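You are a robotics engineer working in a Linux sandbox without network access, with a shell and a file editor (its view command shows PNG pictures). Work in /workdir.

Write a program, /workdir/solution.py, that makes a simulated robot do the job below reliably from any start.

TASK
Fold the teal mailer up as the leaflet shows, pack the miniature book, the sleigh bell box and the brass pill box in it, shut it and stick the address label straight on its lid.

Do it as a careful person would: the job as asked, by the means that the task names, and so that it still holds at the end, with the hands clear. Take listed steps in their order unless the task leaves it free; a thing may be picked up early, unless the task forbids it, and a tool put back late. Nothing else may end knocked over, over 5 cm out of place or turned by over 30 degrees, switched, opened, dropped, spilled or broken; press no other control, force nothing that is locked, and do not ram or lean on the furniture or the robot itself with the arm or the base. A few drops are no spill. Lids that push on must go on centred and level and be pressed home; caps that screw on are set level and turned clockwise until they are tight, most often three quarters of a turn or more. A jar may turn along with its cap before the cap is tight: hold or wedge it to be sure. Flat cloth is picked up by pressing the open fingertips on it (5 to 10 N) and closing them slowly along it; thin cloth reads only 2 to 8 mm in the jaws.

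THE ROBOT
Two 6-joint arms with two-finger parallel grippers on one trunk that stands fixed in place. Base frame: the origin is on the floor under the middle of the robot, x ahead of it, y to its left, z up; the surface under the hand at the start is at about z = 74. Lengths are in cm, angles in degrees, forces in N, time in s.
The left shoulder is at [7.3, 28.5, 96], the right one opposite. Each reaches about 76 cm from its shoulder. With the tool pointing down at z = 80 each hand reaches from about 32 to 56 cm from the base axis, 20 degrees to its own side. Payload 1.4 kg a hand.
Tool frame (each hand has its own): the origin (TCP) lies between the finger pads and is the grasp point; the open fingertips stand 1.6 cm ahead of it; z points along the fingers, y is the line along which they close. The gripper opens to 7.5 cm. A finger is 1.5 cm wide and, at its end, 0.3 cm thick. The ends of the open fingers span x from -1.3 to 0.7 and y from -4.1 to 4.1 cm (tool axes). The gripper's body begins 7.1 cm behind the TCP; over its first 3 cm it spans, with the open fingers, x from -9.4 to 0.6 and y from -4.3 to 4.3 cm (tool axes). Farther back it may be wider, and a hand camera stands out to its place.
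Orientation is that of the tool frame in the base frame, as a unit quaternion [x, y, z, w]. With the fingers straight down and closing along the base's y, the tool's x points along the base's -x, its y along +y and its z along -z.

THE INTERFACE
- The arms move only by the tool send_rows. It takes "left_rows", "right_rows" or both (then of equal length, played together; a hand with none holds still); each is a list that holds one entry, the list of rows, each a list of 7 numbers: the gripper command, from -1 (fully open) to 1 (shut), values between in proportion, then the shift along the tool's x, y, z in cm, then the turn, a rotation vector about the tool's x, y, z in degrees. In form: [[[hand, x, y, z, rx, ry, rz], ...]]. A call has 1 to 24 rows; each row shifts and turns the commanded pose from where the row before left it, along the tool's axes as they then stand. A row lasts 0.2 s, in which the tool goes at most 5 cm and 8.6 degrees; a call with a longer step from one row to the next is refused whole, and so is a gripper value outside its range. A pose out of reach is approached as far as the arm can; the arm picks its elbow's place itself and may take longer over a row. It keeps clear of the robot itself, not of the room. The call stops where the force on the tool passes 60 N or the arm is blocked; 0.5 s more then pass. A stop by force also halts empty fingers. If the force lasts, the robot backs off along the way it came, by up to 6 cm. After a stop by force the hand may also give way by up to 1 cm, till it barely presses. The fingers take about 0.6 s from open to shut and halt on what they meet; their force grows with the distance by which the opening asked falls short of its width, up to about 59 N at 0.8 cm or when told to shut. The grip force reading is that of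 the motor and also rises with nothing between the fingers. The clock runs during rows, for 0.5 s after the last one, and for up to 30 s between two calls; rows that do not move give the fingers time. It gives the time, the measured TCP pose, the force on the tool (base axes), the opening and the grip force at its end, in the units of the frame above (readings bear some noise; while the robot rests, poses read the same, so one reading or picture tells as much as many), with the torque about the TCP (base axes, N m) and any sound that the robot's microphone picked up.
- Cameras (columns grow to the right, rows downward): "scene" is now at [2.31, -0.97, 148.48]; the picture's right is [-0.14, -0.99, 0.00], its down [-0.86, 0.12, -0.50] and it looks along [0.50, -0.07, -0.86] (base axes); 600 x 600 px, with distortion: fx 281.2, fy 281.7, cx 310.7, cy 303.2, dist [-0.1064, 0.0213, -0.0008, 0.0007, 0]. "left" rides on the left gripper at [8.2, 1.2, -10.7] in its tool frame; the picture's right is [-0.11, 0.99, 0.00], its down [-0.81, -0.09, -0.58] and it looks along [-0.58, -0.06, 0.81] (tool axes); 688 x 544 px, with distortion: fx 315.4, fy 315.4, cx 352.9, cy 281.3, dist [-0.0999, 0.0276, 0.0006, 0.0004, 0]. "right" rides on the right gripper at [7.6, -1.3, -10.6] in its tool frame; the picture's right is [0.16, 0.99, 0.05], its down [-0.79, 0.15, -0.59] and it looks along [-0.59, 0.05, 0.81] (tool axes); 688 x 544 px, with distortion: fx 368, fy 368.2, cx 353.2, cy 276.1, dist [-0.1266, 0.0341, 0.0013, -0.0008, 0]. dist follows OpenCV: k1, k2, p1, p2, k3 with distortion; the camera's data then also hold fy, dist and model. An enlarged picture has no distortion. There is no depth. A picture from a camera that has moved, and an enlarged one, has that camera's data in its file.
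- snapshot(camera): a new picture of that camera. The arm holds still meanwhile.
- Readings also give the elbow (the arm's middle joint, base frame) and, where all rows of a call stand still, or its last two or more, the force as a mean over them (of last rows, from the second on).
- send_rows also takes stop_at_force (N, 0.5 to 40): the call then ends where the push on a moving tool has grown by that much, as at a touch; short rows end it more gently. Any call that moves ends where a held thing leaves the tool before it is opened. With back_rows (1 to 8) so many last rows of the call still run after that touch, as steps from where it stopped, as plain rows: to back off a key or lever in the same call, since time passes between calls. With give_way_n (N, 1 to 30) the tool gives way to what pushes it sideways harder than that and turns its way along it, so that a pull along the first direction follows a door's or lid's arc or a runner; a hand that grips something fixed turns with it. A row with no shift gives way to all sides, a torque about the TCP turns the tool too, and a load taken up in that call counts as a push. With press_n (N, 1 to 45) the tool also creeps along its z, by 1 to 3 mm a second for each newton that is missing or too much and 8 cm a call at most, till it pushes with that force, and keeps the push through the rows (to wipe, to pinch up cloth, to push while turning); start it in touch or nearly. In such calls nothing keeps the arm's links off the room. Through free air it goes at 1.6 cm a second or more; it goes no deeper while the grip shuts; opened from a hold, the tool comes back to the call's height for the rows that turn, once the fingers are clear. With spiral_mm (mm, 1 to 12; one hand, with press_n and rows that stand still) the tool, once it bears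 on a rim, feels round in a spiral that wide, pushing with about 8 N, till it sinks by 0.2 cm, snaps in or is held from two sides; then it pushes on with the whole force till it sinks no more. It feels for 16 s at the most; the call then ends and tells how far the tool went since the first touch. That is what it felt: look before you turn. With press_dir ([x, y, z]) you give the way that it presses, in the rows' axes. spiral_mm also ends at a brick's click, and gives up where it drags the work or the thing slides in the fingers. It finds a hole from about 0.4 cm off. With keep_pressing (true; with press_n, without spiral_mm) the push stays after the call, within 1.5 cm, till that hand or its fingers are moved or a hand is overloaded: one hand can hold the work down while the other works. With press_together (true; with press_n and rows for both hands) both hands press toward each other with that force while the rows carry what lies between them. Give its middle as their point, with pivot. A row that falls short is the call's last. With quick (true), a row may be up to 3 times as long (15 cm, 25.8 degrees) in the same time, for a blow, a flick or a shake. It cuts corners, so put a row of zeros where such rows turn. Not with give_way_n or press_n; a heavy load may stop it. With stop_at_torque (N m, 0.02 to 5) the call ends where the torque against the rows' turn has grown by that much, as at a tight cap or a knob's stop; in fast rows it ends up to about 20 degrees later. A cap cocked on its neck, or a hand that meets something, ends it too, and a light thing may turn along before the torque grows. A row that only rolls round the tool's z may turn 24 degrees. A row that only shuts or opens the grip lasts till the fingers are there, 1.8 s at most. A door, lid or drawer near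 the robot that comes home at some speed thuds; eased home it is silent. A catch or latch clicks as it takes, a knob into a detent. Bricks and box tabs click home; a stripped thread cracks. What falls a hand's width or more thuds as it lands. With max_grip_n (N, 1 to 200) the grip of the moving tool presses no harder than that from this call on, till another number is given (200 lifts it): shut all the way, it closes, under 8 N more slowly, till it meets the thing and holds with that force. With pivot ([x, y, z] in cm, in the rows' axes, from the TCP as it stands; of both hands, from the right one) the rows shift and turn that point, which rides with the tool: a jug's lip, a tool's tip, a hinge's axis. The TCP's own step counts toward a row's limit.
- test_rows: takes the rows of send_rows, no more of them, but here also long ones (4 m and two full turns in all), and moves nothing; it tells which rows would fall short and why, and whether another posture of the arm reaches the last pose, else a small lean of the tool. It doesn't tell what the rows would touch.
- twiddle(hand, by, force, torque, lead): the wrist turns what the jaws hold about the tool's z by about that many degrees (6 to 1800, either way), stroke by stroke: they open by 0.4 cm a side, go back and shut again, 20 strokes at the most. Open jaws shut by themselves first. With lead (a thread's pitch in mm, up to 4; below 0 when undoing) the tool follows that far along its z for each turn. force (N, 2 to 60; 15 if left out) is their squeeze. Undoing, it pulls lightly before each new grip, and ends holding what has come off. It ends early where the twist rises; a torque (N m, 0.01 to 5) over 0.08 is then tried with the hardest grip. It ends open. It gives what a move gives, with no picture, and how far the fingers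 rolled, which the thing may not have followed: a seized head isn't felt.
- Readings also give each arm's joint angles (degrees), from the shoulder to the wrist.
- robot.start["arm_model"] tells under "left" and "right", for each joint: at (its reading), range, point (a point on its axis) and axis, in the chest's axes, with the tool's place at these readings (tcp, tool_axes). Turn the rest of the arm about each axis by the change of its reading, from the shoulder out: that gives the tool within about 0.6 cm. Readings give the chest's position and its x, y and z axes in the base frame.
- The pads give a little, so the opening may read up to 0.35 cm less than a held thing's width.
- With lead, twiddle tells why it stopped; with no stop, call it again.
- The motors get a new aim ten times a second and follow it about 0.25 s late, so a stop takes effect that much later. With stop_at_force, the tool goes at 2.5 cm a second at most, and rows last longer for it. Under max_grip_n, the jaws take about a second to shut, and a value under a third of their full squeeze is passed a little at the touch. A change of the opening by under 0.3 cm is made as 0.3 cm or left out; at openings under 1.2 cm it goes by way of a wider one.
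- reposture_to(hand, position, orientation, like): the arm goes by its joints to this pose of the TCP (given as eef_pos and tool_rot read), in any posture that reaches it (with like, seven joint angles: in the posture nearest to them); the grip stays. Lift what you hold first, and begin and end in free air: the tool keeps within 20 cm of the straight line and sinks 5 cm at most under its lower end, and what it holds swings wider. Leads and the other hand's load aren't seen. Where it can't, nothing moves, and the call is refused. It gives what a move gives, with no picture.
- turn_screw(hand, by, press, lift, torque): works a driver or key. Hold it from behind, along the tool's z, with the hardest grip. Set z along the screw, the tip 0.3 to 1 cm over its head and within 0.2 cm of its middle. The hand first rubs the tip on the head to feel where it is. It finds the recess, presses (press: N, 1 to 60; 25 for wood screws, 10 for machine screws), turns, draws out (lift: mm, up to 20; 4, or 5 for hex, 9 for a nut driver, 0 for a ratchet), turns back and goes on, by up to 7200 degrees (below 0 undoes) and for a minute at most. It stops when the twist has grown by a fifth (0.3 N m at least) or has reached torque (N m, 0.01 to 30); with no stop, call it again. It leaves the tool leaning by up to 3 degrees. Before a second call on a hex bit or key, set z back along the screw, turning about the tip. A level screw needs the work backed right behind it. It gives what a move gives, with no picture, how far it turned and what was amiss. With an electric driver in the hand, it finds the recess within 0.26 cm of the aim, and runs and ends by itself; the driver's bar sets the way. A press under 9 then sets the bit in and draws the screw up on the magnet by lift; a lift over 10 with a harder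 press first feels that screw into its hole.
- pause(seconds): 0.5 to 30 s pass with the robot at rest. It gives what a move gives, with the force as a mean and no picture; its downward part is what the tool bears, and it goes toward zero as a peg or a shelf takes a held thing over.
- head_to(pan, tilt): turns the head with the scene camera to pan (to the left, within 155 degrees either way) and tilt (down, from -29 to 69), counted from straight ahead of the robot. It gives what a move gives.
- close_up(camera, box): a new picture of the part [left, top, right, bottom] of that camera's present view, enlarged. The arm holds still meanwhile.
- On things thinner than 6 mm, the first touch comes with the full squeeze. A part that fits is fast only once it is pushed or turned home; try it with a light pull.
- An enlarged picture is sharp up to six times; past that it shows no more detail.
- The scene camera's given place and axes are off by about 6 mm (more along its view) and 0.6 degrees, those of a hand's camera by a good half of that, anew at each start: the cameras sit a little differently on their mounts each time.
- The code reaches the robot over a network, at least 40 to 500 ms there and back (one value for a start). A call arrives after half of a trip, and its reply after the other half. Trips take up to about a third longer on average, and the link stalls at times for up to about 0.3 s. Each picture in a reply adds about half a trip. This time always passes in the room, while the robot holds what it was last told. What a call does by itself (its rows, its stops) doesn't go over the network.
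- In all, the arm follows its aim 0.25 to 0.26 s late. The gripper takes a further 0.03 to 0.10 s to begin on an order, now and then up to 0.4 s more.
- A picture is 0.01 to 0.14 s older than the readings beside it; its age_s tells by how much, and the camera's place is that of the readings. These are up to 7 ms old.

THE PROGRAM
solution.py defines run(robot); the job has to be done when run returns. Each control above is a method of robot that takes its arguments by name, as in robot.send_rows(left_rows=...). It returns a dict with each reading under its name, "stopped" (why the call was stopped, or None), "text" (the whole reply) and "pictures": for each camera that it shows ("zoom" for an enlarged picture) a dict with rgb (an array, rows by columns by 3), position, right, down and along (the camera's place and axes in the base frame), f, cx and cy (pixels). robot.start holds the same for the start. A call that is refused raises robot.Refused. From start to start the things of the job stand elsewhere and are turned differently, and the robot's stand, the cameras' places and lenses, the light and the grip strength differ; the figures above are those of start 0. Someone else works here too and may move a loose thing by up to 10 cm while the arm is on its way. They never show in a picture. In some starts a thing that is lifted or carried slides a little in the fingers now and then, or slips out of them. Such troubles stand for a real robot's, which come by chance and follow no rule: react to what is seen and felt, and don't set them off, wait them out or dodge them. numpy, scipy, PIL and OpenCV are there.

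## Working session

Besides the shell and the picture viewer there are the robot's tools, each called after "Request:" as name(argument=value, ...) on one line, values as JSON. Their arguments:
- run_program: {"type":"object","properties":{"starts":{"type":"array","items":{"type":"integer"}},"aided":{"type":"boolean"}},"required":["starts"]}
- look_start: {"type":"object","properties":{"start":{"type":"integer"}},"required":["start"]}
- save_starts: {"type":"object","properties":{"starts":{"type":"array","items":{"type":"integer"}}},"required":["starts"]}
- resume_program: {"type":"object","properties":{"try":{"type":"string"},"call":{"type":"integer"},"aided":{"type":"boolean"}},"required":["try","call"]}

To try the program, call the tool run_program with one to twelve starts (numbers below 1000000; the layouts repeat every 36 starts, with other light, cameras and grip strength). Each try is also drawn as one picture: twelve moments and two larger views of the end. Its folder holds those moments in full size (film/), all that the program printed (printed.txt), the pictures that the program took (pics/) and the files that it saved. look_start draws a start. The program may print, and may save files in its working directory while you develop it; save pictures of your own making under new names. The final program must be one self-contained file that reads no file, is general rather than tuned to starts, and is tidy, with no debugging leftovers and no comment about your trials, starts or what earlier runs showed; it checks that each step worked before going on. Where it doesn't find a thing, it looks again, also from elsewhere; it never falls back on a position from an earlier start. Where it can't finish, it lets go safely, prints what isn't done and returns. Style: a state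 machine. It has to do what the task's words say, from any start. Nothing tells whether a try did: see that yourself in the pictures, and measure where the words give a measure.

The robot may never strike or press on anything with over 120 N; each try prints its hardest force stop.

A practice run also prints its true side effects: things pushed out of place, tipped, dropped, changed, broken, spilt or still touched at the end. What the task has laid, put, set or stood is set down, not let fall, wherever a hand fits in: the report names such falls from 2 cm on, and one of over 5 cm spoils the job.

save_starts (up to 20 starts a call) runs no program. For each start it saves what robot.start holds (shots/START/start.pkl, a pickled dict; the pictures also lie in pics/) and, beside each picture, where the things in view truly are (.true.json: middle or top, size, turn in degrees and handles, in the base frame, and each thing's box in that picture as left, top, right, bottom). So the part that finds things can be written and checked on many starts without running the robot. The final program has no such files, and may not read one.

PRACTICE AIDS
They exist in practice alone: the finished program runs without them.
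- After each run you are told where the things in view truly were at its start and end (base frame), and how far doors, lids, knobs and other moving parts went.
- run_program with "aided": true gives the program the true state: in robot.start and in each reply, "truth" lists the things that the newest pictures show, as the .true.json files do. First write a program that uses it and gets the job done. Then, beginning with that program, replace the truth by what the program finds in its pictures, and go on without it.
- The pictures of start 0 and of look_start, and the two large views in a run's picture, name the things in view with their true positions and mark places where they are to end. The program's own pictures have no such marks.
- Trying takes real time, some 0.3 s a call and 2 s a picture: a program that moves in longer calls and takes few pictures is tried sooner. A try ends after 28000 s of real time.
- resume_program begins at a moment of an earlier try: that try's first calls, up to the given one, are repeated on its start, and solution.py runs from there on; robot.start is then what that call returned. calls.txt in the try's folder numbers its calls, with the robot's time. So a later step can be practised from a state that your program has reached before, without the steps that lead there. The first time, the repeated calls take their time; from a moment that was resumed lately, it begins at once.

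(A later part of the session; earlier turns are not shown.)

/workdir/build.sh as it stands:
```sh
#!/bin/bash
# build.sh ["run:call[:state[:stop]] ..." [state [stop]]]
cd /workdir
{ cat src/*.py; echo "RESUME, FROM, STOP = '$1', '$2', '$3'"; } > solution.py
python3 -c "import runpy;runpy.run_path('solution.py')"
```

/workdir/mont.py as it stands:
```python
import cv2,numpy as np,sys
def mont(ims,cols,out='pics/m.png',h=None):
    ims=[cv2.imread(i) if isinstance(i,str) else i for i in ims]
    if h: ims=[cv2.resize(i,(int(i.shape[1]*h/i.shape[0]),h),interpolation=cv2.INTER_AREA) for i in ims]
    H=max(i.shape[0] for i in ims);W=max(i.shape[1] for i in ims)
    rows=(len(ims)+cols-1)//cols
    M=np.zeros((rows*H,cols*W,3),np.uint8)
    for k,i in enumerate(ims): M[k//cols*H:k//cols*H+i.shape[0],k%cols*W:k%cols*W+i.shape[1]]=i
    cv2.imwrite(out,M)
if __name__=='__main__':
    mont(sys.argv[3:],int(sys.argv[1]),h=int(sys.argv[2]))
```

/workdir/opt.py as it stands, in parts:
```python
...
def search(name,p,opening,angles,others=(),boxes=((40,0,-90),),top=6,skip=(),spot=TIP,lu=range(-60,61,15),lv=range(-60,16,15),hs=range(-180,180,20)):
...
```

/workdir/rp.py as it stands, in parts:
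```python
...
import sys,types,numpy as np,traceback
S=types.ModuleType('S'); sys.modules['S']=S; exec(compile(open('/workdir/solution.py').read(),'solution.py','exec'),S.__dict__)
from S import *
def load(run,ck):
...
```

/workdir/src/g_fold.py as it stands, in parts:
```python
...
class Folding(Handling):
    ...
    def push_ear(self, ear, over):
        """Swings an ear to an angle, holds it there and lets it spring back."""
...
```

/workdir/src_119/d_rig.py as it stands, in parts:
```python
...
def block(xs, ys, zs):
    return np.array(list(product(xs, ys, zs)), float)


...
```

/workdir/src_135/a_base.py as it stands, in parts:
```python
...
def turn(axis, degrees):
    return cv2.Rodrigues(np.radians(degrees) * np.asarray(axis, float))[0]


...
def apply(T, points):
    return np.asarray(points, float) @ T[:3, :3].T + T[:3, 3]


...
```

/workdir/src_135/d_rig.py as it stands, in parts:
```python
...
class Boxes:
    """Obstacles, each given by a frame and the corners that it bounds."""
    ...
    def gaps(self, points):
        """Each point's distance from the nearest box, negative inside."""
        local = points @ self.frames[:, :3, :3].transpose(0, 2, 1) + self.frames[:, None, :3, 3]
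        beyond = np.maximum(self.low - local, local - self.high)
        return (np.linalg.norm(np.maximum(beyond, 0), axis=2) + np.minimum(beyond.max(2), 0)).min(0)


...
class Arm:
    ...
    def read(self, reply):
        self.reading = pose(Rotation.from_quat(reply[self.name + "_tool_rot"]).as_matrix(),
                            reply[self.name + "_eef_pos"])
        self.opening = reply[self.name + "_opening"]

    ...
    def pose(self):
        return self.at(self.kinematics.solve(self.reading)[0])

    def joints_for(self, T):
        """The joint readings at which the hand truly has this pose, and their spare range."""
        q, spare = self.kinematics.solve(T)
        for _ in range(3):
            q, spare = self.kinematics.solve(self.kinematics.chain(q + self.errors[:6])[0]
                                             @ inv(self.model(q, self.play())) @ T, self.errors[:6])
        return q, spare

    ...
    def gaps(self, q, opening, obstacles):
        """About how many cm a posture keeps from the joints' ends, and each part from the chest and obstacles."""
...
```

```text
truly, at the end (base frame, cm): teal mailer middle [42.5, 2.8, 74.9], turned -88.0 degrees; address label middle [42.7, 3.2, 81.2], turned -88.0 degrees; label feeder middle [35.8, 45.6, 78.5], turned -84.0 degrees; mailing carton front flap middle [59.1, 50.0, 84.5], turned to 6.0 degrees (shut -90.0, open 60.0); order tray middle [46.4, -25.4, 75.4], turned 30.0 degrees; mailing carton right flap middle [63.6, 40.3, 84.1], turned to 5.0 degrees (shut -90.0, open 60.0); teal mailer left wall top middle [42.2, 12.4, 81.3], turned to 87.0 degrees (shut 90.0, open 0.0); teal mailer left front ear middle [38.9, 12.2, 78.0], turned to 89.5 degrees (shut 90.0, open 0.0); teal mailer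 left outer wall middle [42.2, 12.7, 78.1], turned to 89.6 degrees (shut 90.0, open 0.0); mailing carton left flap middle [67.3, 56.9, 84.1], turned to 7.0 degrees (shut -90.0, open 60.0); teal mailer left inner wall middle [42.2, 12.0, 78.2], turned to 92.3 degrees (shut 90.0, open 0.0); teal mailer left lid wing middle [42.3, 11.5, 78.7], turned to 91.6 degrees (shut 90.0, open 0.0)
truly, parts that move: teal mailer left inner wall turns from 90 (shut) to 0 (open) degrees: 0 at the start, 0 to 110.4 on the way, 92.3 at the end; teal mailer left wall top turns from 90 (shut) to 0 (open) degrees: 0 at the start, 0 to 98.9 on the way, 87 at the end; teal mailer left front ear turns from 90 (shut) to 0 (open) degrees: -0 at the start, -4.7 to 166.4 on the way, 89.5 at the end; teal mailer left outer wall turns from 90 (shut) to 0 (open) degrees: -0 at the start, -5.3 to 90.6 on the way, 89.6 at the end; mailing carton front flap turns from -90 (shut) to 60 (open) degrees: 6 at the start, 6 to 6 on the way, 6 at the end; teal mailer left back ear turns from 90 (shut) to 0 (open) degrees: 0 at the start, -3.7 to 165.2 on the way, 89.5 at the end; mailing carton right flap turns from -90 (shut) to 60 (open) degrees: 5 at the start, 5 to 5 on the way, 5 at the end; teal mailer front wall turns from 90 (shut) to 0 (open) degrees: 0 at the start, 0 to 137 on the way, 89.4 at the end

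start 319: the program ran to its end; ended at 1483 s after 629 calls; force stops 0; side effects: none; picture: runs/135_start319/film.png
truly, at the start (base frame, cm): teal mailer middle [34.9, 12.3, 73.4], turned -100.0 degrees; miniature book middle [36.9, -17.8, 74.8], turned -158.0 degrees; teal mailer inside top [35.2, 12.3, 73.6], turned -100.0 degrees; sleigh bell box middle [49.8, -16.3, 74.9], turned 90.0 degrees; brass pill box middle [42.7, -14.5, 74.7], turned 91.0 degrees; teal mailer left outer wall middle [37.0, 25.2, 73.4], turned to -0.0 degrees (shut 90.0, open 0.0); teal mailer front wall middle [26.0, 13.9, 73.4], turned to 0.0 degrees (shut 90.0, open 0.0); teal mailer left front ear middle [28.1, 25.8, 73.4], turned to -0.0 degrees (shut 90.0, open 0.0); teal mailer left wall top middle [37.6, 28.6, 73.4], turned to 0.0 degrees (shut 90.0, open 0.0); teal mailer back wall middle [43.8, 10.8, 73.4], turned to -0.0 degrees (shut 90.0, open 0.0); teal mailer left back ear middle [45.7, 22.8, 73.4], turned to 0.0 degrees (shut 90.0, open 0.0); teal mailer left inner wall middle [38.2, 32.0, 73.4], turned to 0.0 degrees (shut 90.0, open 0.0); teal mailer right outer wall middle [32.7, -0.5, 73.4], turned to -0.0 degrees (shut 90.0, open 0.0); teal mailer lid middle [52.6, 9.4, 73.4], turned to -0.0 degrees (shut 90.0, open 0.0); teal mailer right front ear middle [24.0, 1.9, 73.4], turned to -0.0 degrees (shut 90.0, open 0.0); teal mailer left lid wing middle [54.5, 20.2, 73.4], turned to 0.0 degrees (shut 90.0, open 0.0)
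truly, at the end (base frame, cm): teal mailer middle [39.1, 4.4, 73.4], turned -90.0 degrees; address label middle [39.3, 4.8, 79.7], turned -89.0 degrees; label feeder middle [26.3, 49.7, 77.0], turned -87.0 degrees; mailing carton left flap middle [46.7, 48.8, 82.6], turned to 7.0 degrees (shut -90.0, open 60.0); mailing carton back flap middle [52.7, 57.6, 83.1], turned to 4.0 degrees (shut -90.0, open 60.0); mailing carton front flap middle [56.9, 45.4, 83.1], turned to 6.0 degrees (shut -90.0, open 60.0); mailing carton middle [54.8, 51.6, 76.4], turned 19.0 degrees; mailing carton right flap middle [62.8, 54.3, 82.6], turned to 5.0 degrees (shut -90.0, open 60.0); teal mailer left wall top middle [39.2, 13.9, 79.8], turned to 88.0 degrees (shut 90.0, open 0.0); teal mailer left front ear middle [35.9, 13.9, 76.5], turned to 89.7 degrees (shut 90.0, open 0.0); teal mailer left outer wall middle [39.2, 14.2, 76.6], turned to 89.6 degrees (shut 90.0, open 0.0); teal mailer left inner wall middle [39.2, 13.5, 76.7], turned to 91.4 degrees (shut 90.0, open 0.0); teal mailer left lid wing middle [39.3, 12.9, 77.2], turned to 94.1 degrees (shut 90.0, open 0.0); order tray middle [44.1, -17.5, 73.9], turned -73.0 degrees
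truly, parts that move: teal mailer left outer wall turns from 90 (shut) to 0 (open) degrees: -0 at the start, -1.2 to 90.4 on the way, 89.6 at the end; teal mailer front wall turns from 90 (shut) to 0 (open) degrees: 0 at the start, 0 to 135.6 on the way, 89.5 at the end; teal mailer left front ear turns from 90 (shut) to 0 (open) degrees: -0 at the start, -2.4 to 166 on the way, 89.7 at the end; teal mailer left wall top turns from 90 (shut) to 0 (open) degrees: 0 at the start, 0 to 99 on the way, 88 at the end; teal mailer back wall turns from 90 (shut) to 0 (open) degrees: -0 at the start, -0 to 91.1 on the way, 90.8 at the end; teal mailer left back ear turns from 90 (shut) to 0 (open) degrees: 0 at the start, -2.4 to 153.1 on the way, 89.5 at the end; teal mailer left inner wall turns from 90 (shut) to 0 (open) degrees: 0 at the start, 0 to 105.1 on the way, 91.4 at the end; teal mailer right outer wall turns from 90 (shut) to 0 (open) degrees: -0 at the start, -0.5 to 90.7 on the way, 89.6 at the end

start 320: the program ran to its end; ended at 756 s after 393 calls; force stops 0; side effects: none; picture: runs/135_start320/film.png
truly, at the start (base frame, cm): teal mailer middle [32.7, 4.3, 73.6], turned -97.0 degrees; miniature book middle [31.9, -44.0, 74.8], turned -122.0 degrees; teal mailer inside top [33.1, 4.3, 73.7], turned -97.0 degrees; sleigh bell box middle [38.0, -32.9, 75.0], turned -40.0 degrees; brass pill box middle [33.6, -37.3, 74.8], turned -95.0 degrees; address label middle [34.0, 35.4, 80.9], turned -96.0 degrees; teal mailer front wall middle [23.7, 5.5, 73.6], turned to 0.0 degrees (shut 90.0, open 0.0); teal mailer right front ear middle [22.3, -6.6, 73.6], turned to -0.0 degrees (shut 90.0, open 0.0); teal mailer left front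 ear middle [25.3, 17.5, 73.6], turned to -0.0 degrees (shut 90.0, open 0.0); teal mailer right outer wall middle [31.0, -8.6, 73.6], turned to -0.0 degrees (shut 90.0, open 0.0); teal mailer back wall middle [41.7, 3.2, 73.6], turned to -0.0 degrees (shut 90.0, open 0.0); teal mailer left outer wall middle [34.3, 17.2, 73.6], turned to -0.0 degrees (shut 90.0, open 0.0); order tray middle [34.8, -38.7, 74.0], turned -28.0 degrees; teal mailer right wall top middle [30.6, -12.0, 73.6], turned to 0.0 degrees (shut 90.0, open 0.0); teal mailer left wall top middle [34.7, 20.7, 73.6], turned to 0.0 degrees (shut 90.0, open 0.0); teal mailer right back ear middle [40.0, -8.8, 73.6], turned to 0.0 degrees (shut 90.0, open 0.0)
truly, at the end (base frame, cm): teal mailer middle [39.2, -1.7, 73.6], turned -81.0 degrees; miniature book middle [31.7, -44.8, 74.8], turned -121.0 degrees; teal mailer inside top [39.6, -1.6, 73.7], turned -81.0 degrees; sleigh bell box middle [37.5, -33.6, 75.0], turned -39.0 degrees; brass pill box middle [33.3, -38.1, 74.8], turned -94.0 degrees; address label middle [34.0, 35.4, 80.9], turned -96.0 degrees; order tray middle [34.4, -39.5, 74.0], turned -26.0 degrees; label feeder middle [37.7, 35.0, 77.2], turned -96.0 degrees; mailing carton right flap middle [51.1, 32.4, 82.7], turned to 5.0 degrees (shut -90.0, open 60.0); mailing carton front flap middle [58.6, 40.0, 83.2], turned to 6.0 degrees (shut -90.0, open 60.0); teal mailer right inner wall middle [42.4, -21.3, 73.6], turned to -0.0 degrees (shut 90.0, open 0.0); teal mailer left inner wall middle [36.1, 18.0, 73.6], turned to 0.1 degrees (shut 90.0, open 0.0); teal mailer right wall top middle [41.9, -18.0, 73.6], turned to -0.0 degrees (shut 90.0, open 0.0); teal mailer right front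 ear middle [36.5, -11.9, 77.2], turned to 85.0 degrees (shut 90.0, open 0.0); mailing carton back flap middle [60.3, 27.2, 83.2], turned to 4.0 degrees (shut -90.0, open 60.0); mailing carton middle [59.5, 33.5, 76.5], turned -172.0 degrees
truly, parts that move: teal mailer front wall turns from 90 (shut) to 0 (open) degrees: 0 at the start, 0 to 135.7 on the way, 72.8 at the end; teal mailer right front ear turns from 90 (shut) to 0 (open) degrees: -0 at the start, -2.6 to 167 on the way, 85 at the end; teal mailer left front ear turns from 90 (shut) to 0 (open) degrees: -0 at the start, -2.6 to 0.4 on the way, -1.1 at the end; teal mailer right outer wall turns from 90 (shut) to 0 (open) degrees: -0 at the start, -0.3 to 0.8 on the way, 0 at the end; teal mailer back wall turns from 90 (shut) to 0 (open) degrees: -0 at the start, -0.1 to 83.2 on the way, 69.7 at the end; teal mailer left outer wall turns from 90 (shut) to 0 (open) degrees: -0 at the start, -2 to 3.7 on the way, 0.2 at the end; teal mailer right wall top turns from 90 (shut) to 0 (open) degrees: 0 at the start, 0 to 0 on the way, -0 at the end; teal mailer left wall top turns from 90 (shut) to 0 (open) degrees: 0 at the start, 0 to 1.4 on the way, 0.2 at the end
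Trouble trying to fold the left ears in: a move was cut short (out of reach)
Trouble trying to fold the left ears in: a move was cut short (out of reach)
Trouble trying to fold the left ears in: a move was cut short (out of reach)
Trouble trying to fold the left ears in: a move was cut short (out of reach)
Trouble trying to fold the left ears in: a move was cut short (out of reach)
Trouble trying to fold the left ears in: a move was cut short (out of reach)
Trouble trying to fold the left ears in: a move was cut short (out of reach)
Trouble trying to fold the left ears in: a move was cut short (out of reach)
Not done: fold the left ears in, make room for the right side, bend the right side up, roll the right side over, set the left ears again, make room for the left side, bend the left side up, check the right side, roll the left side over, make room for packing, pack the pill box, pack the sleigh bell box, pack the book, clear the way for the wings, make room for the lid, fold the right wing, fold the left wing, fold the tuck flap, lower the lid, shut the lid, turn the box to the label, peel the label, lay the label on the lid, press the label down straight

start 321: the program ran to its end; ended at 1343 s after 657 calls; force stops 0; side effects: none; picture: runs/135_start321/film.png
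truly, at the start (base frame, cm): teal mailer middle [37.6, -5.7, 74.5], turned -124.0 degrees; miniature book middle [31.3, -48.6, 75.8], turned -178.0 degrees; teal mailer inside top [37.9, -6.0, 74.7], turned -124.0 degrees; sleigh bell box middle [31.9, -33.2, 76.0], turned 90.0 degrees; brass pill box middle [31.8, -40.6, 75.9], turned -5.0 degrees; address label middle [40.1, 33.0, 81.9], turned -78.0 degrees; teal mailer front wall middle [30.1, -0.7, 74.5], turned to 0.0 degrees (shut 90.0, open 0.0); order tray middle [32.7, -40.6, 75.0], turned -1.0 degrees; teal mailer left front ear middle [36.9, 9.3, 74.5], turned to -0.0 degrees (shut 90.0, open 0.0); teal mailer right inner wall middle [26.5, -22.3, 74.5], turned to 0.0 degrees (shut 90.0, open 0.0); teal mailer right front ear middle [23.4, -10.8, 74.5], turned to -0.0 degrees (shut 90.0, open 0.0); teal mailer right back ear middle [38.3, -20.8, 74.5], turned to 0.0 degrees (shut 90.0, open 0.0); teal mailer right wall top middle [28.4, -19.4, 74.5], turned to 0.0 degrees (shut 90.0, open 0.0); teal mailer right lid wing middle [46.4, -24.9, 74.5], turned to 0.0 degrees (shut 90.0, open 0.0); teal mailer left outer wall middle [44.8, 5.1, 74.5], turned to -0.0 degrees (shut 90.0, open 0.0); teal mailer right outer wall middle [30.4, -16.5, 74.5], turned to -0.0 degrees (shut 90.0, open 0.0)
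truly, at the end (base frame, cm): teal mailer middle [42.6, 6.9, 74.5], turned -90.0 degrees; address label middle [43.1, 6.9, 80.8], turned -92.0 degrees; order tray middle [32.7, -40.7, 75.0], turned -1.0 degrees; label feeder middle [43.7, 33.7, 78.1], turned -78.0 degrees; teal mailer left wall top middle [42.7, 16.5, 80.8], turned to 93.6 degrees (shut 90.0, open 0.0); teal mailer left front ear middle [39.3, 16.4, 77.6], turned to 89.9 degrees (shut 90.0, open 0.0); teal mailer left outer wall middle [42.7, 16.8, 77.7], turned to 89.6 degrees (shut 90.0, open 0.0); teal mailer left inner wall middle [42.7, 16.1, 77.7], turned to 85.8 degrees (shut 90.0, open 0.0); teal mailer left lid wing middle [42.7, 15.5, 78.3], turned to 94.5 degrees (shut 90.0, open 0.0)
truly, parts that move: teal mailer front wall turns from 90 (shut) to 0 (open) degrees: 0 at the start, 0 to 135.4 on the way, 89.4 at the end; teal mailer left front ear turns from 90 (shut) to 0 (open) degrees: -0 at the start, -2.1 to 159.2 on the way, 89.9 at the end; teal mailer right inner wall turns from 90 (shut) to 0 (open) degrees: 0 at the start, 0 to 110.1 on the way, 86.4 at the end; teal mailer right front ear turns from 90 (shut) to 0 (open) degrees: -0 at the start, -2.1 to 163.4 on the way, 89.8 at the end; teal mailer right back ear turns from 90 (shut) to 0 (open) degrees: 0 at the start, -2 to 157.4 on the way, 89.5 at the end; teal mailer right wall top turns from 90 (shut) to 0 (open) degrees: 0 at the start, 0 to 97.8 on the way, 93 at the end; teal mailer right lid wing turns from 90 (shut) to 0 (open) degrees: 0 at the start, -17.4 to 166.7 on the way, 95.4 at the end; teal mailer left outer wall turns from 90 (shut) to 0 (open) degrees: -0 at the start, -0.7 to 90.4 on the way, 89.6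 at the end
The check failed after trying to shut the lid

start 322: the program ran to its end; ended at 1430 s after 646 calls; force stops 0; side effects: none; picture: runs/135_start322/film.png
truly, at the start (base frame, cm): teal mailer middle [33.9, -9.7, 74.3], turned -120.0 degrees; miniature book middle [25.3, -53.0, 75.5], turned -149.0 degrees; teal mailer inside top [34.2, -9.9, 74.5], turned -120.0 degrees; sleigh bell box middle [36.9, -45.5, 75.8], turned 108.0 degrees; brass pill box middle [30.9, -48.1, 75.6], turned -131.0 degrees; address label middle [35.8, 23.8, 81.7], turned -127.0 degrees; teal mailer front wall middle [26.0, -5.2, 74.3], turned to 0.0 degrees (shut 90.0, open 0.0); teal mailer left front ear middle [32.1, 5.3, 74.3], turned to -0.0 degrees (shut 90.0, open 0.0); teal mailer left outer wall middle [40.3, 1.6, 74.3], turned to -0.0 degrees (shut 90.0, open 0.0); teal mailer left wall top middle [42.0, 4.7, 74.3], turned to 0.0 degrees (shut 90.0, open 0.0); teal mailer right front ear middle [20.2, -15.8, 74.3], turned to -0.0 degrees (shut 90.0, open 0.0); teal mailer right inner wall middle [24.1, -27.0, 74.3], turned to 0.0 degrees (shut 90.0, open 0.0); teal mailer right wall top middle [25.8, -24.0, 74.3], turned to 0.0 degrees (shut 90.0, open 0.0); teal mailer right outer wall middle [27.5, -21.0, 74.3], turned to -0.0 degrees (shut 90.0, open 0.0); teal mailer right back ear middle [35.7, -24.6, 74.3], turned to 0.0 degrees (shut 90.0, open 0.0); teal mailer back wall middle [41.8, -14.1, 74.3], turned to -0.0 degrees (shut 90.0, open 0.0)
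truly, at the end (base frame, cm): teal mailer middle [42.2, 0.2, 74.3], turned -104.0 degrees; address label middle [42.5, 0.8, 80.6], turned -103.0 degrees; order tray middle [30.6, -50.1, 74.8], turned -51.0 degrees; label feeder middle [38.8, 21.6, 77.9], turned -127.0 degrees; yellow t-shirt middle [58.1, -66.3, 77.7], its own corners (two of the hem, then the upper outer ends) [[59.2, -58.5, 74.7], [58.5, -65.7, 74.7], [47.4, -69.2, 74.7], [66.7, -62.5, 74.7]], the middle of its top edge [54.2, -74.1, 75.1], 20% lying open; mailing carton back flap middle [57.2, 20.1, 83.9], turned to 4.0 degrees (shut -90.0, open 60.0); clothes basket middle [57.2, -65.9, 77.9], turned 169.0 degrees
truly, parts that move: teal mailer front wall turns from 90 (shut) to 0 (open) degrees: 0 at the start, 0 to 135.6 on the way, 89.6 at the end; teal mailer left front ear turns from 90 (shut) to 0 (open) degrees: -0 at the start, -2.4 to 154.5 on the way, 89.5 at the end; teal mailer left outer wall turns from 90 (shut) to 0 (open) degrees: -0 at the start, -8.5 to 90.4 on the way, 89.7 at the end; teal mailer left wall top turns from 90 (shut) to 0 (open) degrees: 0 at the start, -4.5 to 80.2 on the way, 79.5 at the end; teal mailer right front ear turns from 90 (shut) to 0 (open) degrees: -0 at the start, -2.4 to 167 on the way, 90 at the end; teal mailer right inner wall turns from 90 (shut) to 0 (open) degrees: 0 at the start, 0 to 106.5 on the way, 90.1 at the end; teal mailer right wall top turns from 90 (shut) to 0 (open) degrees: 0 at the start, 0 to 98.1 on the way, 89.2 at the end; teal mailer right outer wall turns from 90 (shut) to 0 (open) degrees: -0 at the start, -0.7 to 90.7 on the way, 89.6 at the end

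start 323: the program ran to its end; ended at 1387 s after 643 calls; force stops 0; side effects: none; picture: runs/135_start323/film.png
truly, at the start (base frame, cm): teal mailer middle [34.4, 3.1, 74.4], turned -84.0 degrees; miniature book middle [29.8, -30.0, 75.7], turned 179.0 degrees; teal mailer inside top [34.8, 3.1, 74.6], turned -84.0 degrees; sleigh bell box middle [41.8, -31.4, 75.9], turned 89.0 degrees; brass pill box middle [36.0, -29.1, 75.8], turned -105.0 degrees; address label middle [35.6, 40.6, 81.8], turned -105.0 degrees; teal mailer front wall middle [25.4, 2.1, 74.4], turned to 0.0 degrees (shut 90.0, open 0.0); teal mailer left front ear middle [24.2, 14.2, 74.4], turned to -0.0 degrees (shut 90.0, open 0.0); teal mailer left outer wall middle [33.0, 16.0, 74.4], turned to -0.0 degrees (shut 90.0, open 0.0); teal mailer right front ear middle [26.8, -9.9, 74.4], turned to -0.0 degrees (shut 90.0, open 0.0); teal mailer left wall top middle [32.6, 19.5, 74.4], turned to 0.0 degrees (shut 90.0, open 0.0); teal mailer back wall middle [43.4, 4.0, 74.4], turned to -0.0 degrees (shut 90.0, open 0.0); teal mailer right outer wall middle [35.7, -9.8, 74.4], turned to -0.0 degrees (shut 90.0, open 0.0); teal mailer left back ear middle [42.0, 16.1, 74.4], turned to 0.0 degrees (shut 90.0, open 0.0); teal mailer left inner wall middle [32.3, 22.9, 74.4], turned to 0.0 degrees (shut 90.0, open 0.0); teal mailer right inner wall middle [36.5, -16.7, 74.4], turned to 0.0 degrees (shut 90.0, open 0.0)
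truly, at the end (base frame, cm): teal mailer middle [41.8, 7.0, 74.4], turned -98.0 degrees; address label middle [42.3, 7.2, 80.7], turned -98.0 degrees; mailing carton back flap middle [48.7, 42.6, 84.1], turned to 4.0 degrees (shut -90.0, open 60.0); label feeder middle [39.2, 39.7, 78.0], turned -106.0 degrees; order tray middle [36.0, -30.0, 74.9], turned -92.0 degrees; mailing carton right flap middle [56.7, 49.6, 83.6], turned to 5.0 degrees (shut -90.0, open 60.0); mailing carton left flap middle [53.2, 32.9, 83.6], turned to 7.0 degrees (shut -90.0, open 60.0); mailing carton middle [54.9, 41.3, 77.4], turned 78.0 degrees; mailing carton front flap middle [61.3, 39.9, 84.0], turned to 6.0 degrees (shut -90.0, open 60.0); teal mailer left wall top middle [43.1, 16.4, 80.7], turned to 89.5 degrees (shut 90.0, open 0.0); teal mailer left front ear middle [39.8, 16.8, 77.5], turned to 90.0 degrees (shut 90.0, open 0.0); teal mailer left outer wall middle [43.2, 16.7, 77.6], turned to 89.6 degrees (shut 90.0, open 0.0); teal mailer left inner wall middle [43.1, 16.0, 77.6], turned to 89.8 degrees (shut 90.0, open 0.0); teal mailer left lid wing middle [43.1, 15.4, 78.2], turned to 93.9 degrees (shut 90.0, open 0.0)
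truly, parts that move: teal mailer front wall turns from 90 (shut) to 0 (open) degrees: 0 at the start, 0 to 136.5 on the way, 89.4 at the end; teal mailer left front ear turns from 90 (shut) to 0 (open) degrees: -0 at the start, -3.8 to 162.2 on the way, 90 at the end; teal mailer left outer wall turns from 90 (shut) to 0 (open) degrees: -0 at the start, -1.3 to 90.6 on the way, 89.6 at the end; teal mailer right front ear turns from 90 (shut) to 0 (open) degrees: -0 at the start, -3.8 to 163.9 on the way, 89.8 at the end; teal mailer left wall top turns from 90 (shut) to 0 (open) degrees: 0 at the start, -0.1 to 90.3 on the way, 89.5 at the end; teal mailer back wall turns from 90 (shut) to 0 (open) degrees: -0 at the start, -0 to 91.2 on the way, 90.8 at the end; teal mailer right outer wall turns from 90 (shut) to 0 (open) degrees: -0 at the start, -0.7 to 90.6 on the way, 89.6 at the end; teal mailer left back ear turns from 90 (shut) to 0 (open) degrees: 0 at the start, -2.9 to 164.1 on the way, 89.5 at the end
```

```bash
cd /workdir && ls runs/135_start312/film | tr '\n' ' '; python3 - <<'E'
import cv2,glob
from mont import mont
ims=[]
for s in range(312,324):
    f=sorted(glob.glob(f'runs/135_start{s}/pics/*_zoom.png'))[-1]
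    i=cv2.imread(f); i=cv2.resize(i,(420,420),interpolation=cv2.INTER_AREA); cv2.putText(i,str(s),(5,25),0,.8,(0,0,255),2); ims.append(i)
mont(ims,4)
E
sed -n '262,300p' runs/135_start320/calls.txt | cut -c1-170
```

```text
00_0s.png 01_37s.png 02_89s.png 03_165s.png 04_278s.png 05_437s.png 06_645s.png 07_797s.png 08_850s.png 09_945s.png 10_1173s.png 11_1314s.png 262 488.8 s send_rows
263 489.6 s reposture_to
264 493.2 s send_rows
265 497.4 s send_rows
266 498.4 s reposture_to
267 498.4 s close_up
268 498.9 s snapshot
269 499.2 s close_up
270 499.6 s close_up
271 503.6 s send_rows
272 505.6 s send_rows
273 507.3 s send_rows
274 509.0 s send_rows
275 510.2 s send_rows
276 512.6 s send_rows
277 515.6 s send_rows
278 519.5 s send_rows
279 519.5 s close_up
280 523.5 s send_rows
281 523.6 s close_up
282 524.8 s pause
283 524.9 s snapshot
284 526.6 s send_rows
285 528.0 s send_rows
286 529.4 s send_rows
287 531.5 s send_rows
288 535.2 s send_rows
289 536.0 s send_rows
290 537.0 s send_rows
291 540.2 s send_rows
292 543.0 s send_rows
293 543.8 s reposture_to
294 549.4 s send_rows
295 553.6 s send_rows
296 553.7 s close_up
297 554.1 s close_up
298 558.3 s send_rows
299 558.4 s close_up
300 559.6 s pause
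```

View /workdir/pics/m.png

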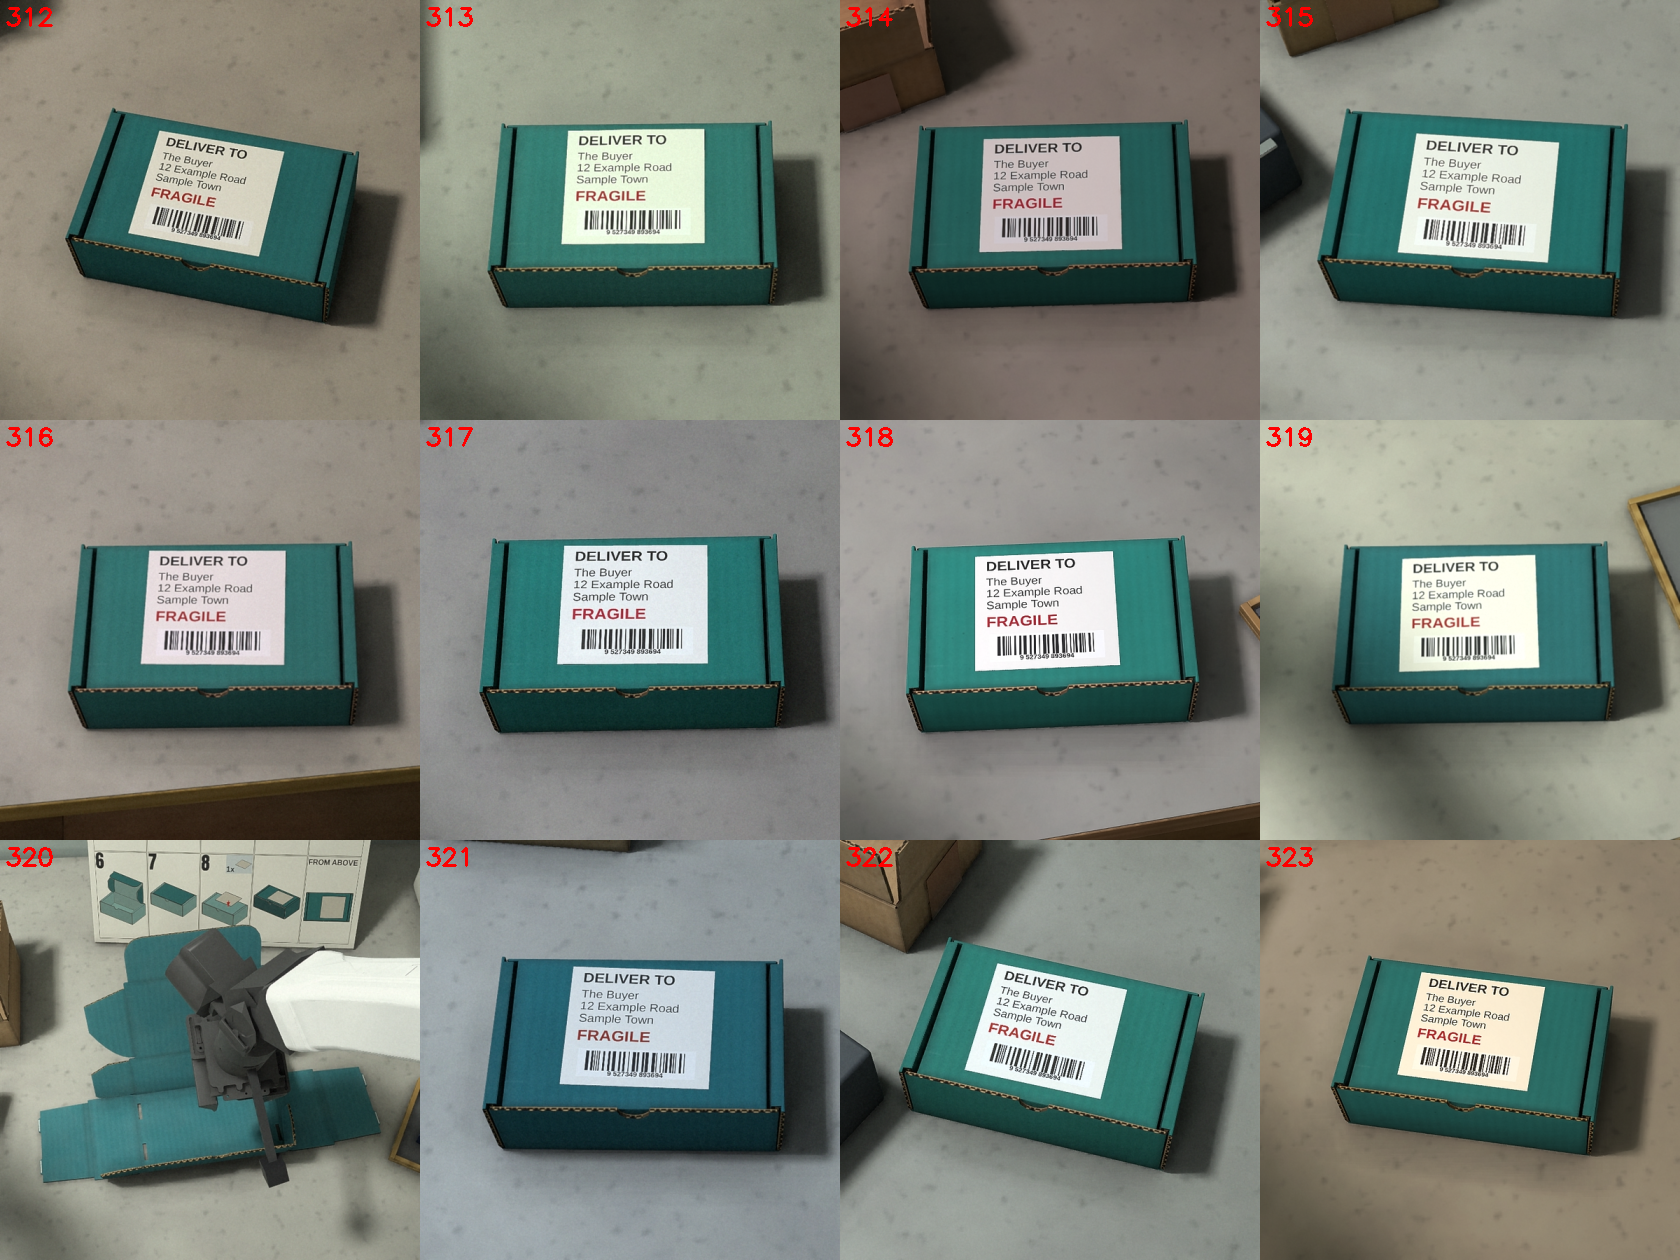

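```bash
cd /workdir && ls runs/135_start320 | head; sed -n '/def follow(/,/def wait/p' src/d_rig.py | head -60; sed -n '/def swing(/,/def overview/p' src/f_job.py | head -40; sed -n '/def within_reach/,/def gaps/p' src/d_rig.py; cat > t2.py <<'E'
from rp import *
import re,glob
run='117_start32'; t=open(f'runs/{run}/log.txt').read()
m=re.search(r'\[(\d+)\] STATE fold the left ears',t)
for x,y,yaw in [(39.2,-1.7,-81),(40.5,-1.7,-81),(40.5,-1.7,-90),(39.2,-1.7,-90)]:
    j=load(run,m[1]); j.mailer.T=pose(turn(Z,yaw),(x,y,j.table)); j.mailer.angles.update(front=73,back=70); a=j.rig.left
    F=Boxes(j.fixtures.values()); old=j.rig.follow
    def follow(tracks,*aa,**k):
        if a in tracks:
            qs=[a.joints_for(T) for T,o,p in tracks[a]]
            g=np.array([a.gaps(q,0,Boxes([(pose(p=(999,0,0)),block((0,1),(0,1),(0,1)))])) for q,_ in qs]); kk=np.unravel_index(g.argmin(),g.shape)
            print('    chest %.1f'%g.min(),int(kk[0]),int(kk[1]),'of',len(qs),'spare %.0f'%min(s for _,s in qs), 'cam',apply(tracks[a][kk[0]][0],a.camera_at).round(1))
        old(tracks,*aa,**k)
    j.rig.follow=follow; print(x,y,yaw)
    j.push_ear(('front ear',-1),156)
E
python3 t2.py 2>&1 | grep -v "^\['"
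```

```text
calls.txt
film
film.png
pics
printed.txt
solution.py
    def follow(self, tracks, bearing=TIP, **options):
        """Sends tracks of stations that lie a row apart, once all of them are known to be within reach."""
        tracks = {arm: [Station(arm.within_reach(T), *rest) for T, *rest in track] for arm, track in tracks.items()}
        joints = {arm: [arm.joints_for(T) for T, _, _ in [Station(arm.aim)] + track] for arm, track in tracks.items()}
        for arm, postures in joints.items():
            worst = min(postures[1:], key=lambda posture: posture[1])
            if worst[1] < 0.5:
                raise Trouble(f"the {arm.name} hand cannot reach along its path (joints {worst[0].round()})")
        first = 0
        while first < len(next(iter(tracks.values()))):
            rows = {arm.name + "_rows": [[self.row(arm, track[k], joints[arm][k][0], joints[arm][k + 1][0], bearing)
                                          for k in range(first, min(first + 24, len(track)))]]
                    for arm, track in tracks.items()}
            idle = {arm: arm.reading for arm in self.arms.values() if arm not in tracks}
            reply = self.take(self.robot.send_rows(**rows, **options))
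            # A thing that leaves the fingers, or a pose that is barely missed, only interrupts the move.
            hitch = re.search(r"row (\d+).*(held thing left|short by 0\.\d cm and [0-3]\.)", reply["text"])
            first += int(hitch[1]) if hitch else 24
            if reply["stopped"] or "out of reach" in reply["text"]:
                # A stop sets the commanded poses of both hands to the measured ones.
                for arm in self.arms.values() if reply["stopped"] else tracks:
                    arm.command, arm.adrift = idle.get(arm, arm.reading), True
                    if not hitch:
                        arm.aim, arm.push = arm.pose(), np.zeros(3)
                if not hitch:
                    raise Trouble(f"a move was cut short ({reply['stopped'] or 'out of reach'})")
                for arm in idle:
                    self.follow({arm: [Station(arm.aim, arm.grip, arm.push)] * 2})

    def anchor(self, arm):
        """Gives a resting arm its commanded pose anew, since a stopped call leaves that pose in doubt."""
        self.take(self.robot.reposture_to(hand=arm.name, position=arm.command[:3, 3].tolist(),
                                          orientation=Rotation.from_matrix(arm.command[:3, :3]).as_quat().tolist()))
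        arm.adrift = False

    @staticmethod
    def row(arm, station, before, after, bearing):
        """The row for one step; each joint's command leads by what friction and the push hold it back."""
        arm.aim, arm.grip, arm.push = station
        arm.lead = np.clip(arm.lead + after - before, -FRICTION_LAG, FRICTION_LAG)
        command = arm.kinematics.chain(after + arm.lead + arm.give(after, bearing) @ arm.push)[0]
        step = inv(arm.command) @ command
        shift, spin = step[:3, 3], rotvec(step)
        share = 1 / max(1.0, np.linalg.norm(shift) / 4.9, np.linalg.norm(spin) / 8.5)
        arm.command = arm.command @ pose(turn(spin, share), shift * share)
        return [float(v) for v in (np.clip(1 - 2 * arm.grip / OPEN, -1, 1), *shift * share, *spin * share)]

    def picture(self, arm=None, box=None):
        """A picture from a hand's camera or the head's, with the camera's calibrated pose."""
        name = arm.name if arm else "scene"
        if box is None:
            picture = Picture(self.hear(self.robot.snapshot(camera=name))["pictures"][name])
        else:
            picture = Picture(self.hear(self.robot.close_up(camera=name, box=[*map(int, box)]))["pictures"]["zoom"])
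        picture.arm = arm
        if arm:
            arm.reading = picture.T @ inv(arm.given_mount)
            picture.T = arm.pose() @ arm.mount()
        else:
            picture.T = picture.T @ self.scene_mount
    def swing(self, goals, speed=18.0):
        """Brings hands to their stations or plain poses through free air."""
        ways = {}
        for arm, goal in goals.items():
            T, grip, _ = goal if isinstance(goal, Station) else Station(goal)
            grip = arm.grip if grip is None else grip
            end, spare = arm.joints_for(arm.within_reach(T))
            if spare < 0.5:
                raise Trouble(f"the {arm.name} hand cannot reach its station (joints {end.round()})")
            ways[arm] = [Station(arm.at(q), grip, np.zeros(3)) for q in arm.way(end, grip, self.obstacles(arm), speed)]
        rows = max(map(len, ways.values()))
        self.rig.follow({arm: way + way[-1:] * (rows - len(way)) for arm, way in ways.items()})

    def rest(self, *arms):
        """Takes hands up and aside, out of the head's view."""
        self.swing({arm: pose(hand((-15, 10 * arm.side)), (28, -47 * arm.side, 103)) for arm in arms})
        for arm in arms:
            if arm.adrift:
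                log('anchor', arm.name, arm.reading[:3, 3])
                self.rig.anchor(arm)
                log('anchored', arm.reading[:3, 3])

    def overview(self):
    def within_reach(self, T, spot=TIP, spare=3.0, most=20):
        """The pose, leaned toward the shoulder and rolled about a spot of the hand as far as the joints need."""
        point = apply(T, spot)
        axis = unit(np.cross(point - self.kinematics.base, Z))
        for lean in range(most):
            option = about(point, axis, lean) @ T
            q, left = self.joints_for(option)
            excess = abs(q[5]) + spare + 0.5 - self.kinematics.range[5, 1]
            if 0 < excess < 15:
                option = option @ about(spot, Z, -excess * np.sign(q[5]))
                left = self.joints_for(option)[1]
            if left >= spare:
                return option
        return T

    def give(self, q, spot=TIP):
        """By how many degrees each joint yields to a newton at a spot of the hand, along each axis."""
        T, points, axes = self.kinematics.chain(q)
        return np.degrees(np.cross(axes, apply(T, spot) - points) / 100 / JOINT_STIFFNESS[:, None])

    def hardest_push(self, T):
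        """The downward force at a pose beyond which the command leads so far that the arm counts as blocked."""
        q = self.joints_for(T)[0]
        return LONGEST_LEAD / apart(self.at(q), self.at(q - self.give(q) @ Z))[0]

    def pushing(self, spot=TIP):
        """The force that a spot of the hand exerts, from how far the joints lag behind their command."""
        q, wanted = (self.kinematics.solve(T)[0] for T in (self.reading, self.command))
        return np.linalg.lstsq(self.give(q, spot), wanted - self.lead - q, rcond=None)[0]

    def solids(self):
        """Convex hulls around the arm; the first five, the gripper, show in its own camera."""
        T, half = self.pose(), self.opening / 2
        parts = [block((-9.7, 0.9), (-4.6, 4.6), (-10.5, -6.8))]
        for s in (-1, 1):
            parts += [np.vstack([block((-0.6, 0.8), (half - 0.15, half + 0.45), (1.75,)),
                                 block((-6.5, 0.9), (half - 0.15, half + 2.2), (-4.4,))]) * [1, s, 1],
                      block((-9.6, 0.9), (half - 0.15, half + 2.4), (-7, -4.2)) * [1, s, 1]]
        parts += [block((-8, -1), (-3.5, 3.5), (-20, -10)),
                  np.vstack([block((-1, 0), (-1.2, 1.2), (-13, -10)),
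                             self.camera_at + block((-2, 3), (-2.3, 2.3), (-3.5, 1))])]
        joints, cube = self.kinematics.chain(self.kinematics.solve(T)[0])[1], block(*[(-4, 4)] * 3)
        return [apply(T, part) for part in parts] + [np.vstack([a + cube, b + cube])
                                                     for a, b in zip(joints[1:4], joints[2:5])]

    def gaps(self, q, opening, obstacles):
Traceback (most recent call last):
  File "/workdir/t2.py", line 6, in <module>
    j=load(run,m[1]); j.mailer.T=pose(turn(Z,yaw),(x,y,j.table)); j.mailer.angles.update(front=73,back=70); a=j.rig.left
  File "/workdir/rp.py", line 8, in load
    st,j=restore(f'runs/{run}/ck{int(ck):03d}.pkl',R()); S.JOB=j; S.log=lambda *a:print('  log',*a)
         ^^^^^^^
NameError: name 'restore' is not defined
```

View /workdir/runs/135_start320/film.png

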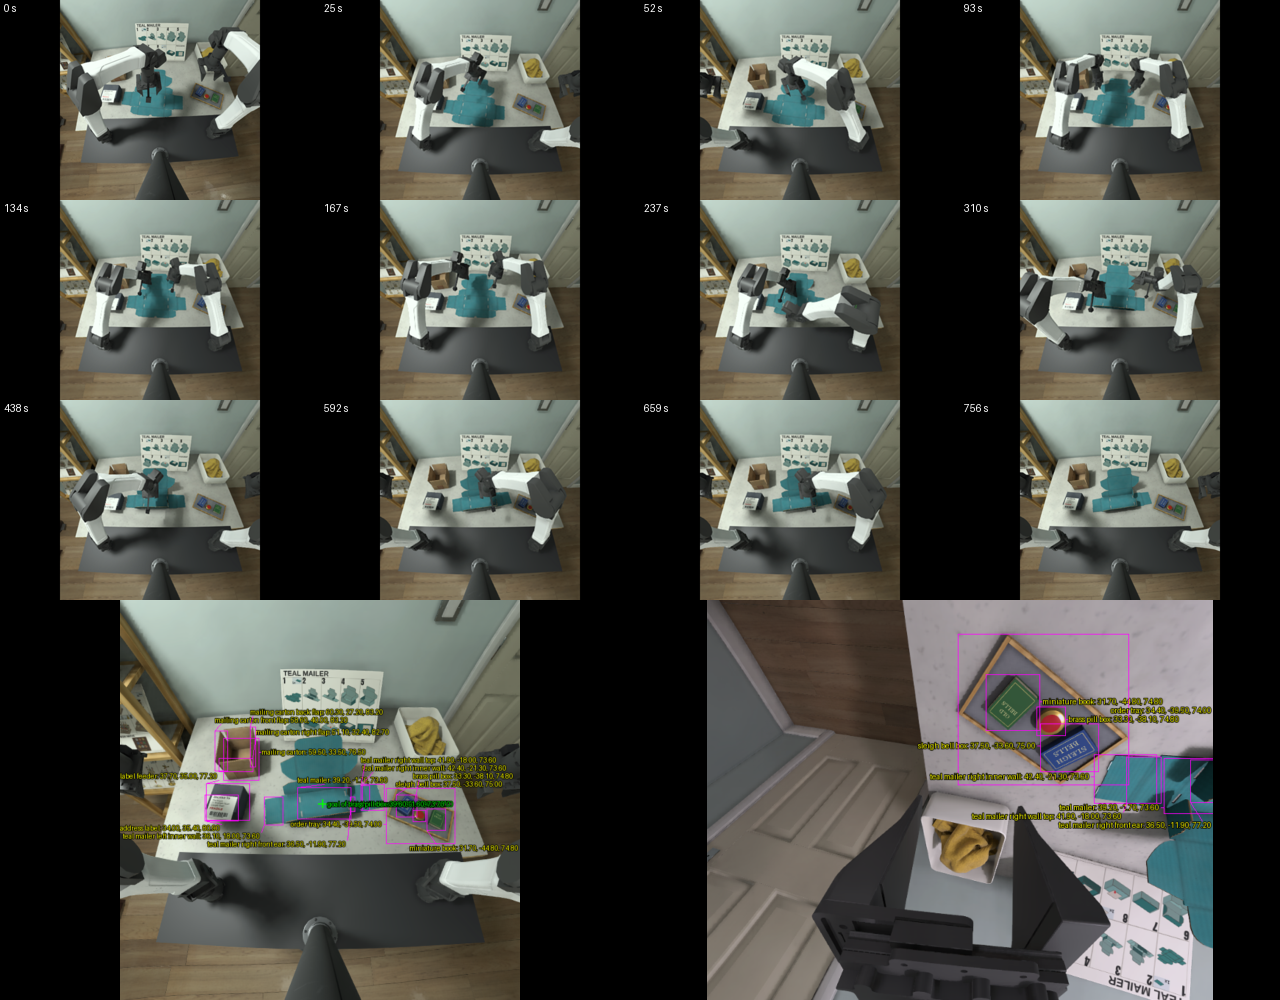

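```bash
cd /workdir && cat > mkdev.sh <<'E'
#!/bin/bash
cd /workdir; cp solution.py /tmp/keep.py; ./build.sh >/dev/null; mv solution.py dev.py; cp /tmp/keep.py solution.py
E
chmod +x mkdev.sh; ./mkdev.sh; sed -i "s#open('/workdir/solution.py')#open('/workdir/dev.py')#" rp.py; cmp solution.py sol_135.py; python3 t2.py 2>&1 | grep -v "^\['"; grep -h "out of reach" runs/1[0-3]*/log.txt | sed -E 's/^\[[0-9]+\] //' | cut -c1-330 | awk 'NR%9==0' | head -8
```

```text
39.2 -1.7 -81
    chest -0.0 14 6 of 15 spare 26 cam [18.6 19.9 86. ]
    chest 0.3 0 6 of 6 spare 30 cam [19.  19.2 85.3]
    chest 3.6 0 6 of 15 spare 34 cam [22.3 17.8 83.5]
  peek ear [40.  3. 98.] -0.3
    chest 5.9 11 6 of 12 spare 36 cam [24.1 22.8 87.1]
40.5 -1.7 -81
    chest 1.3 13 6 of 14 spare 26 cam [19.9 19.9 86. ]
    chest 1.6 0 6 of 6 spare 33 cam [20.3 19.2 85.3]
    chest 4.9 0 6 of 15 spare 37 cam [23.6 17.8 83.5]
  peek ear [40.  3. 98.] 1.0
    chest 7.2 11 6 of 12 spare 40 cam [25.4 22.8 87.1]
40.5 -1.7 -90
    chest 2.6 13 6 of 14 spare 27 cam [21.1 22.1 83.9]
    chest 3.0 0 6 of 5 spare 30 cam [21.5 21.4 83.2]
    chest 6.1 0 6 of 15 spare 38 cam [24.6 19.5 81.6]
  peek ear [ 40. -12.  98.] 2.5
    chest 8.9 11 6 of 12 spare 41 cam [27.2 24.4 85.9]
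39.2 -1.7 -90
    chest 2.9 13 6 of 14 spare 26 cam [21.4 22.6 85.4]
    chest 3.2 0 6 of 6 spare 37 cam [21.7 21.9 84.7]
    chest 6.2 0 6 of 15 spare 41 cam [24.7 20.  83. ]
  peek ear [40. -2. 98.] 2.4
    chest 9.1 10 6 of 12 spare 41 cam [27.4 23.7 85.8]
TROUBLE ['crease_front:1371', 'pin:1138', 'move:444', 'follow:467'] a move was cut short (out of reach)
TROUBLE ['fold_ears:1466', 'push_ear:1455', 'swing:956', 'follow:473'] a move was cut short (out of reach)
TEXT ["left hand out of reach, approached as far as the arm can: row 5 (row 5: the arm would meet the robot's body; short by 0.4 cm and 2.0 degrees)"]
TROUBLE ['calibrate:1063', 'swing:956', 'follow:473'] a move was cut short (out of reach)
TROUBLE ['fold_ears:1478', 'push_ear:1463', 'swing:956', 'follow:473'] a move was cut short (out of reach)
TEXT ['left hand out of reach, approached as far as the arm can: row 2 (row 2: joint 6 at its end (1 is at the shoulder); short by 1.1 cm and 0.0 degrees)']
TROUBLE ['peel_label:2035', 'scoop_label:2012', 'move:450', 'follow:475'] a move was cut short (out of reach)
TEXT ["right hand out of reach, approached as far as the arm can: row 1 (row 1: the arm would meet the robot's body; short by 0.3 cm and 1.0 degrees)"]
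```

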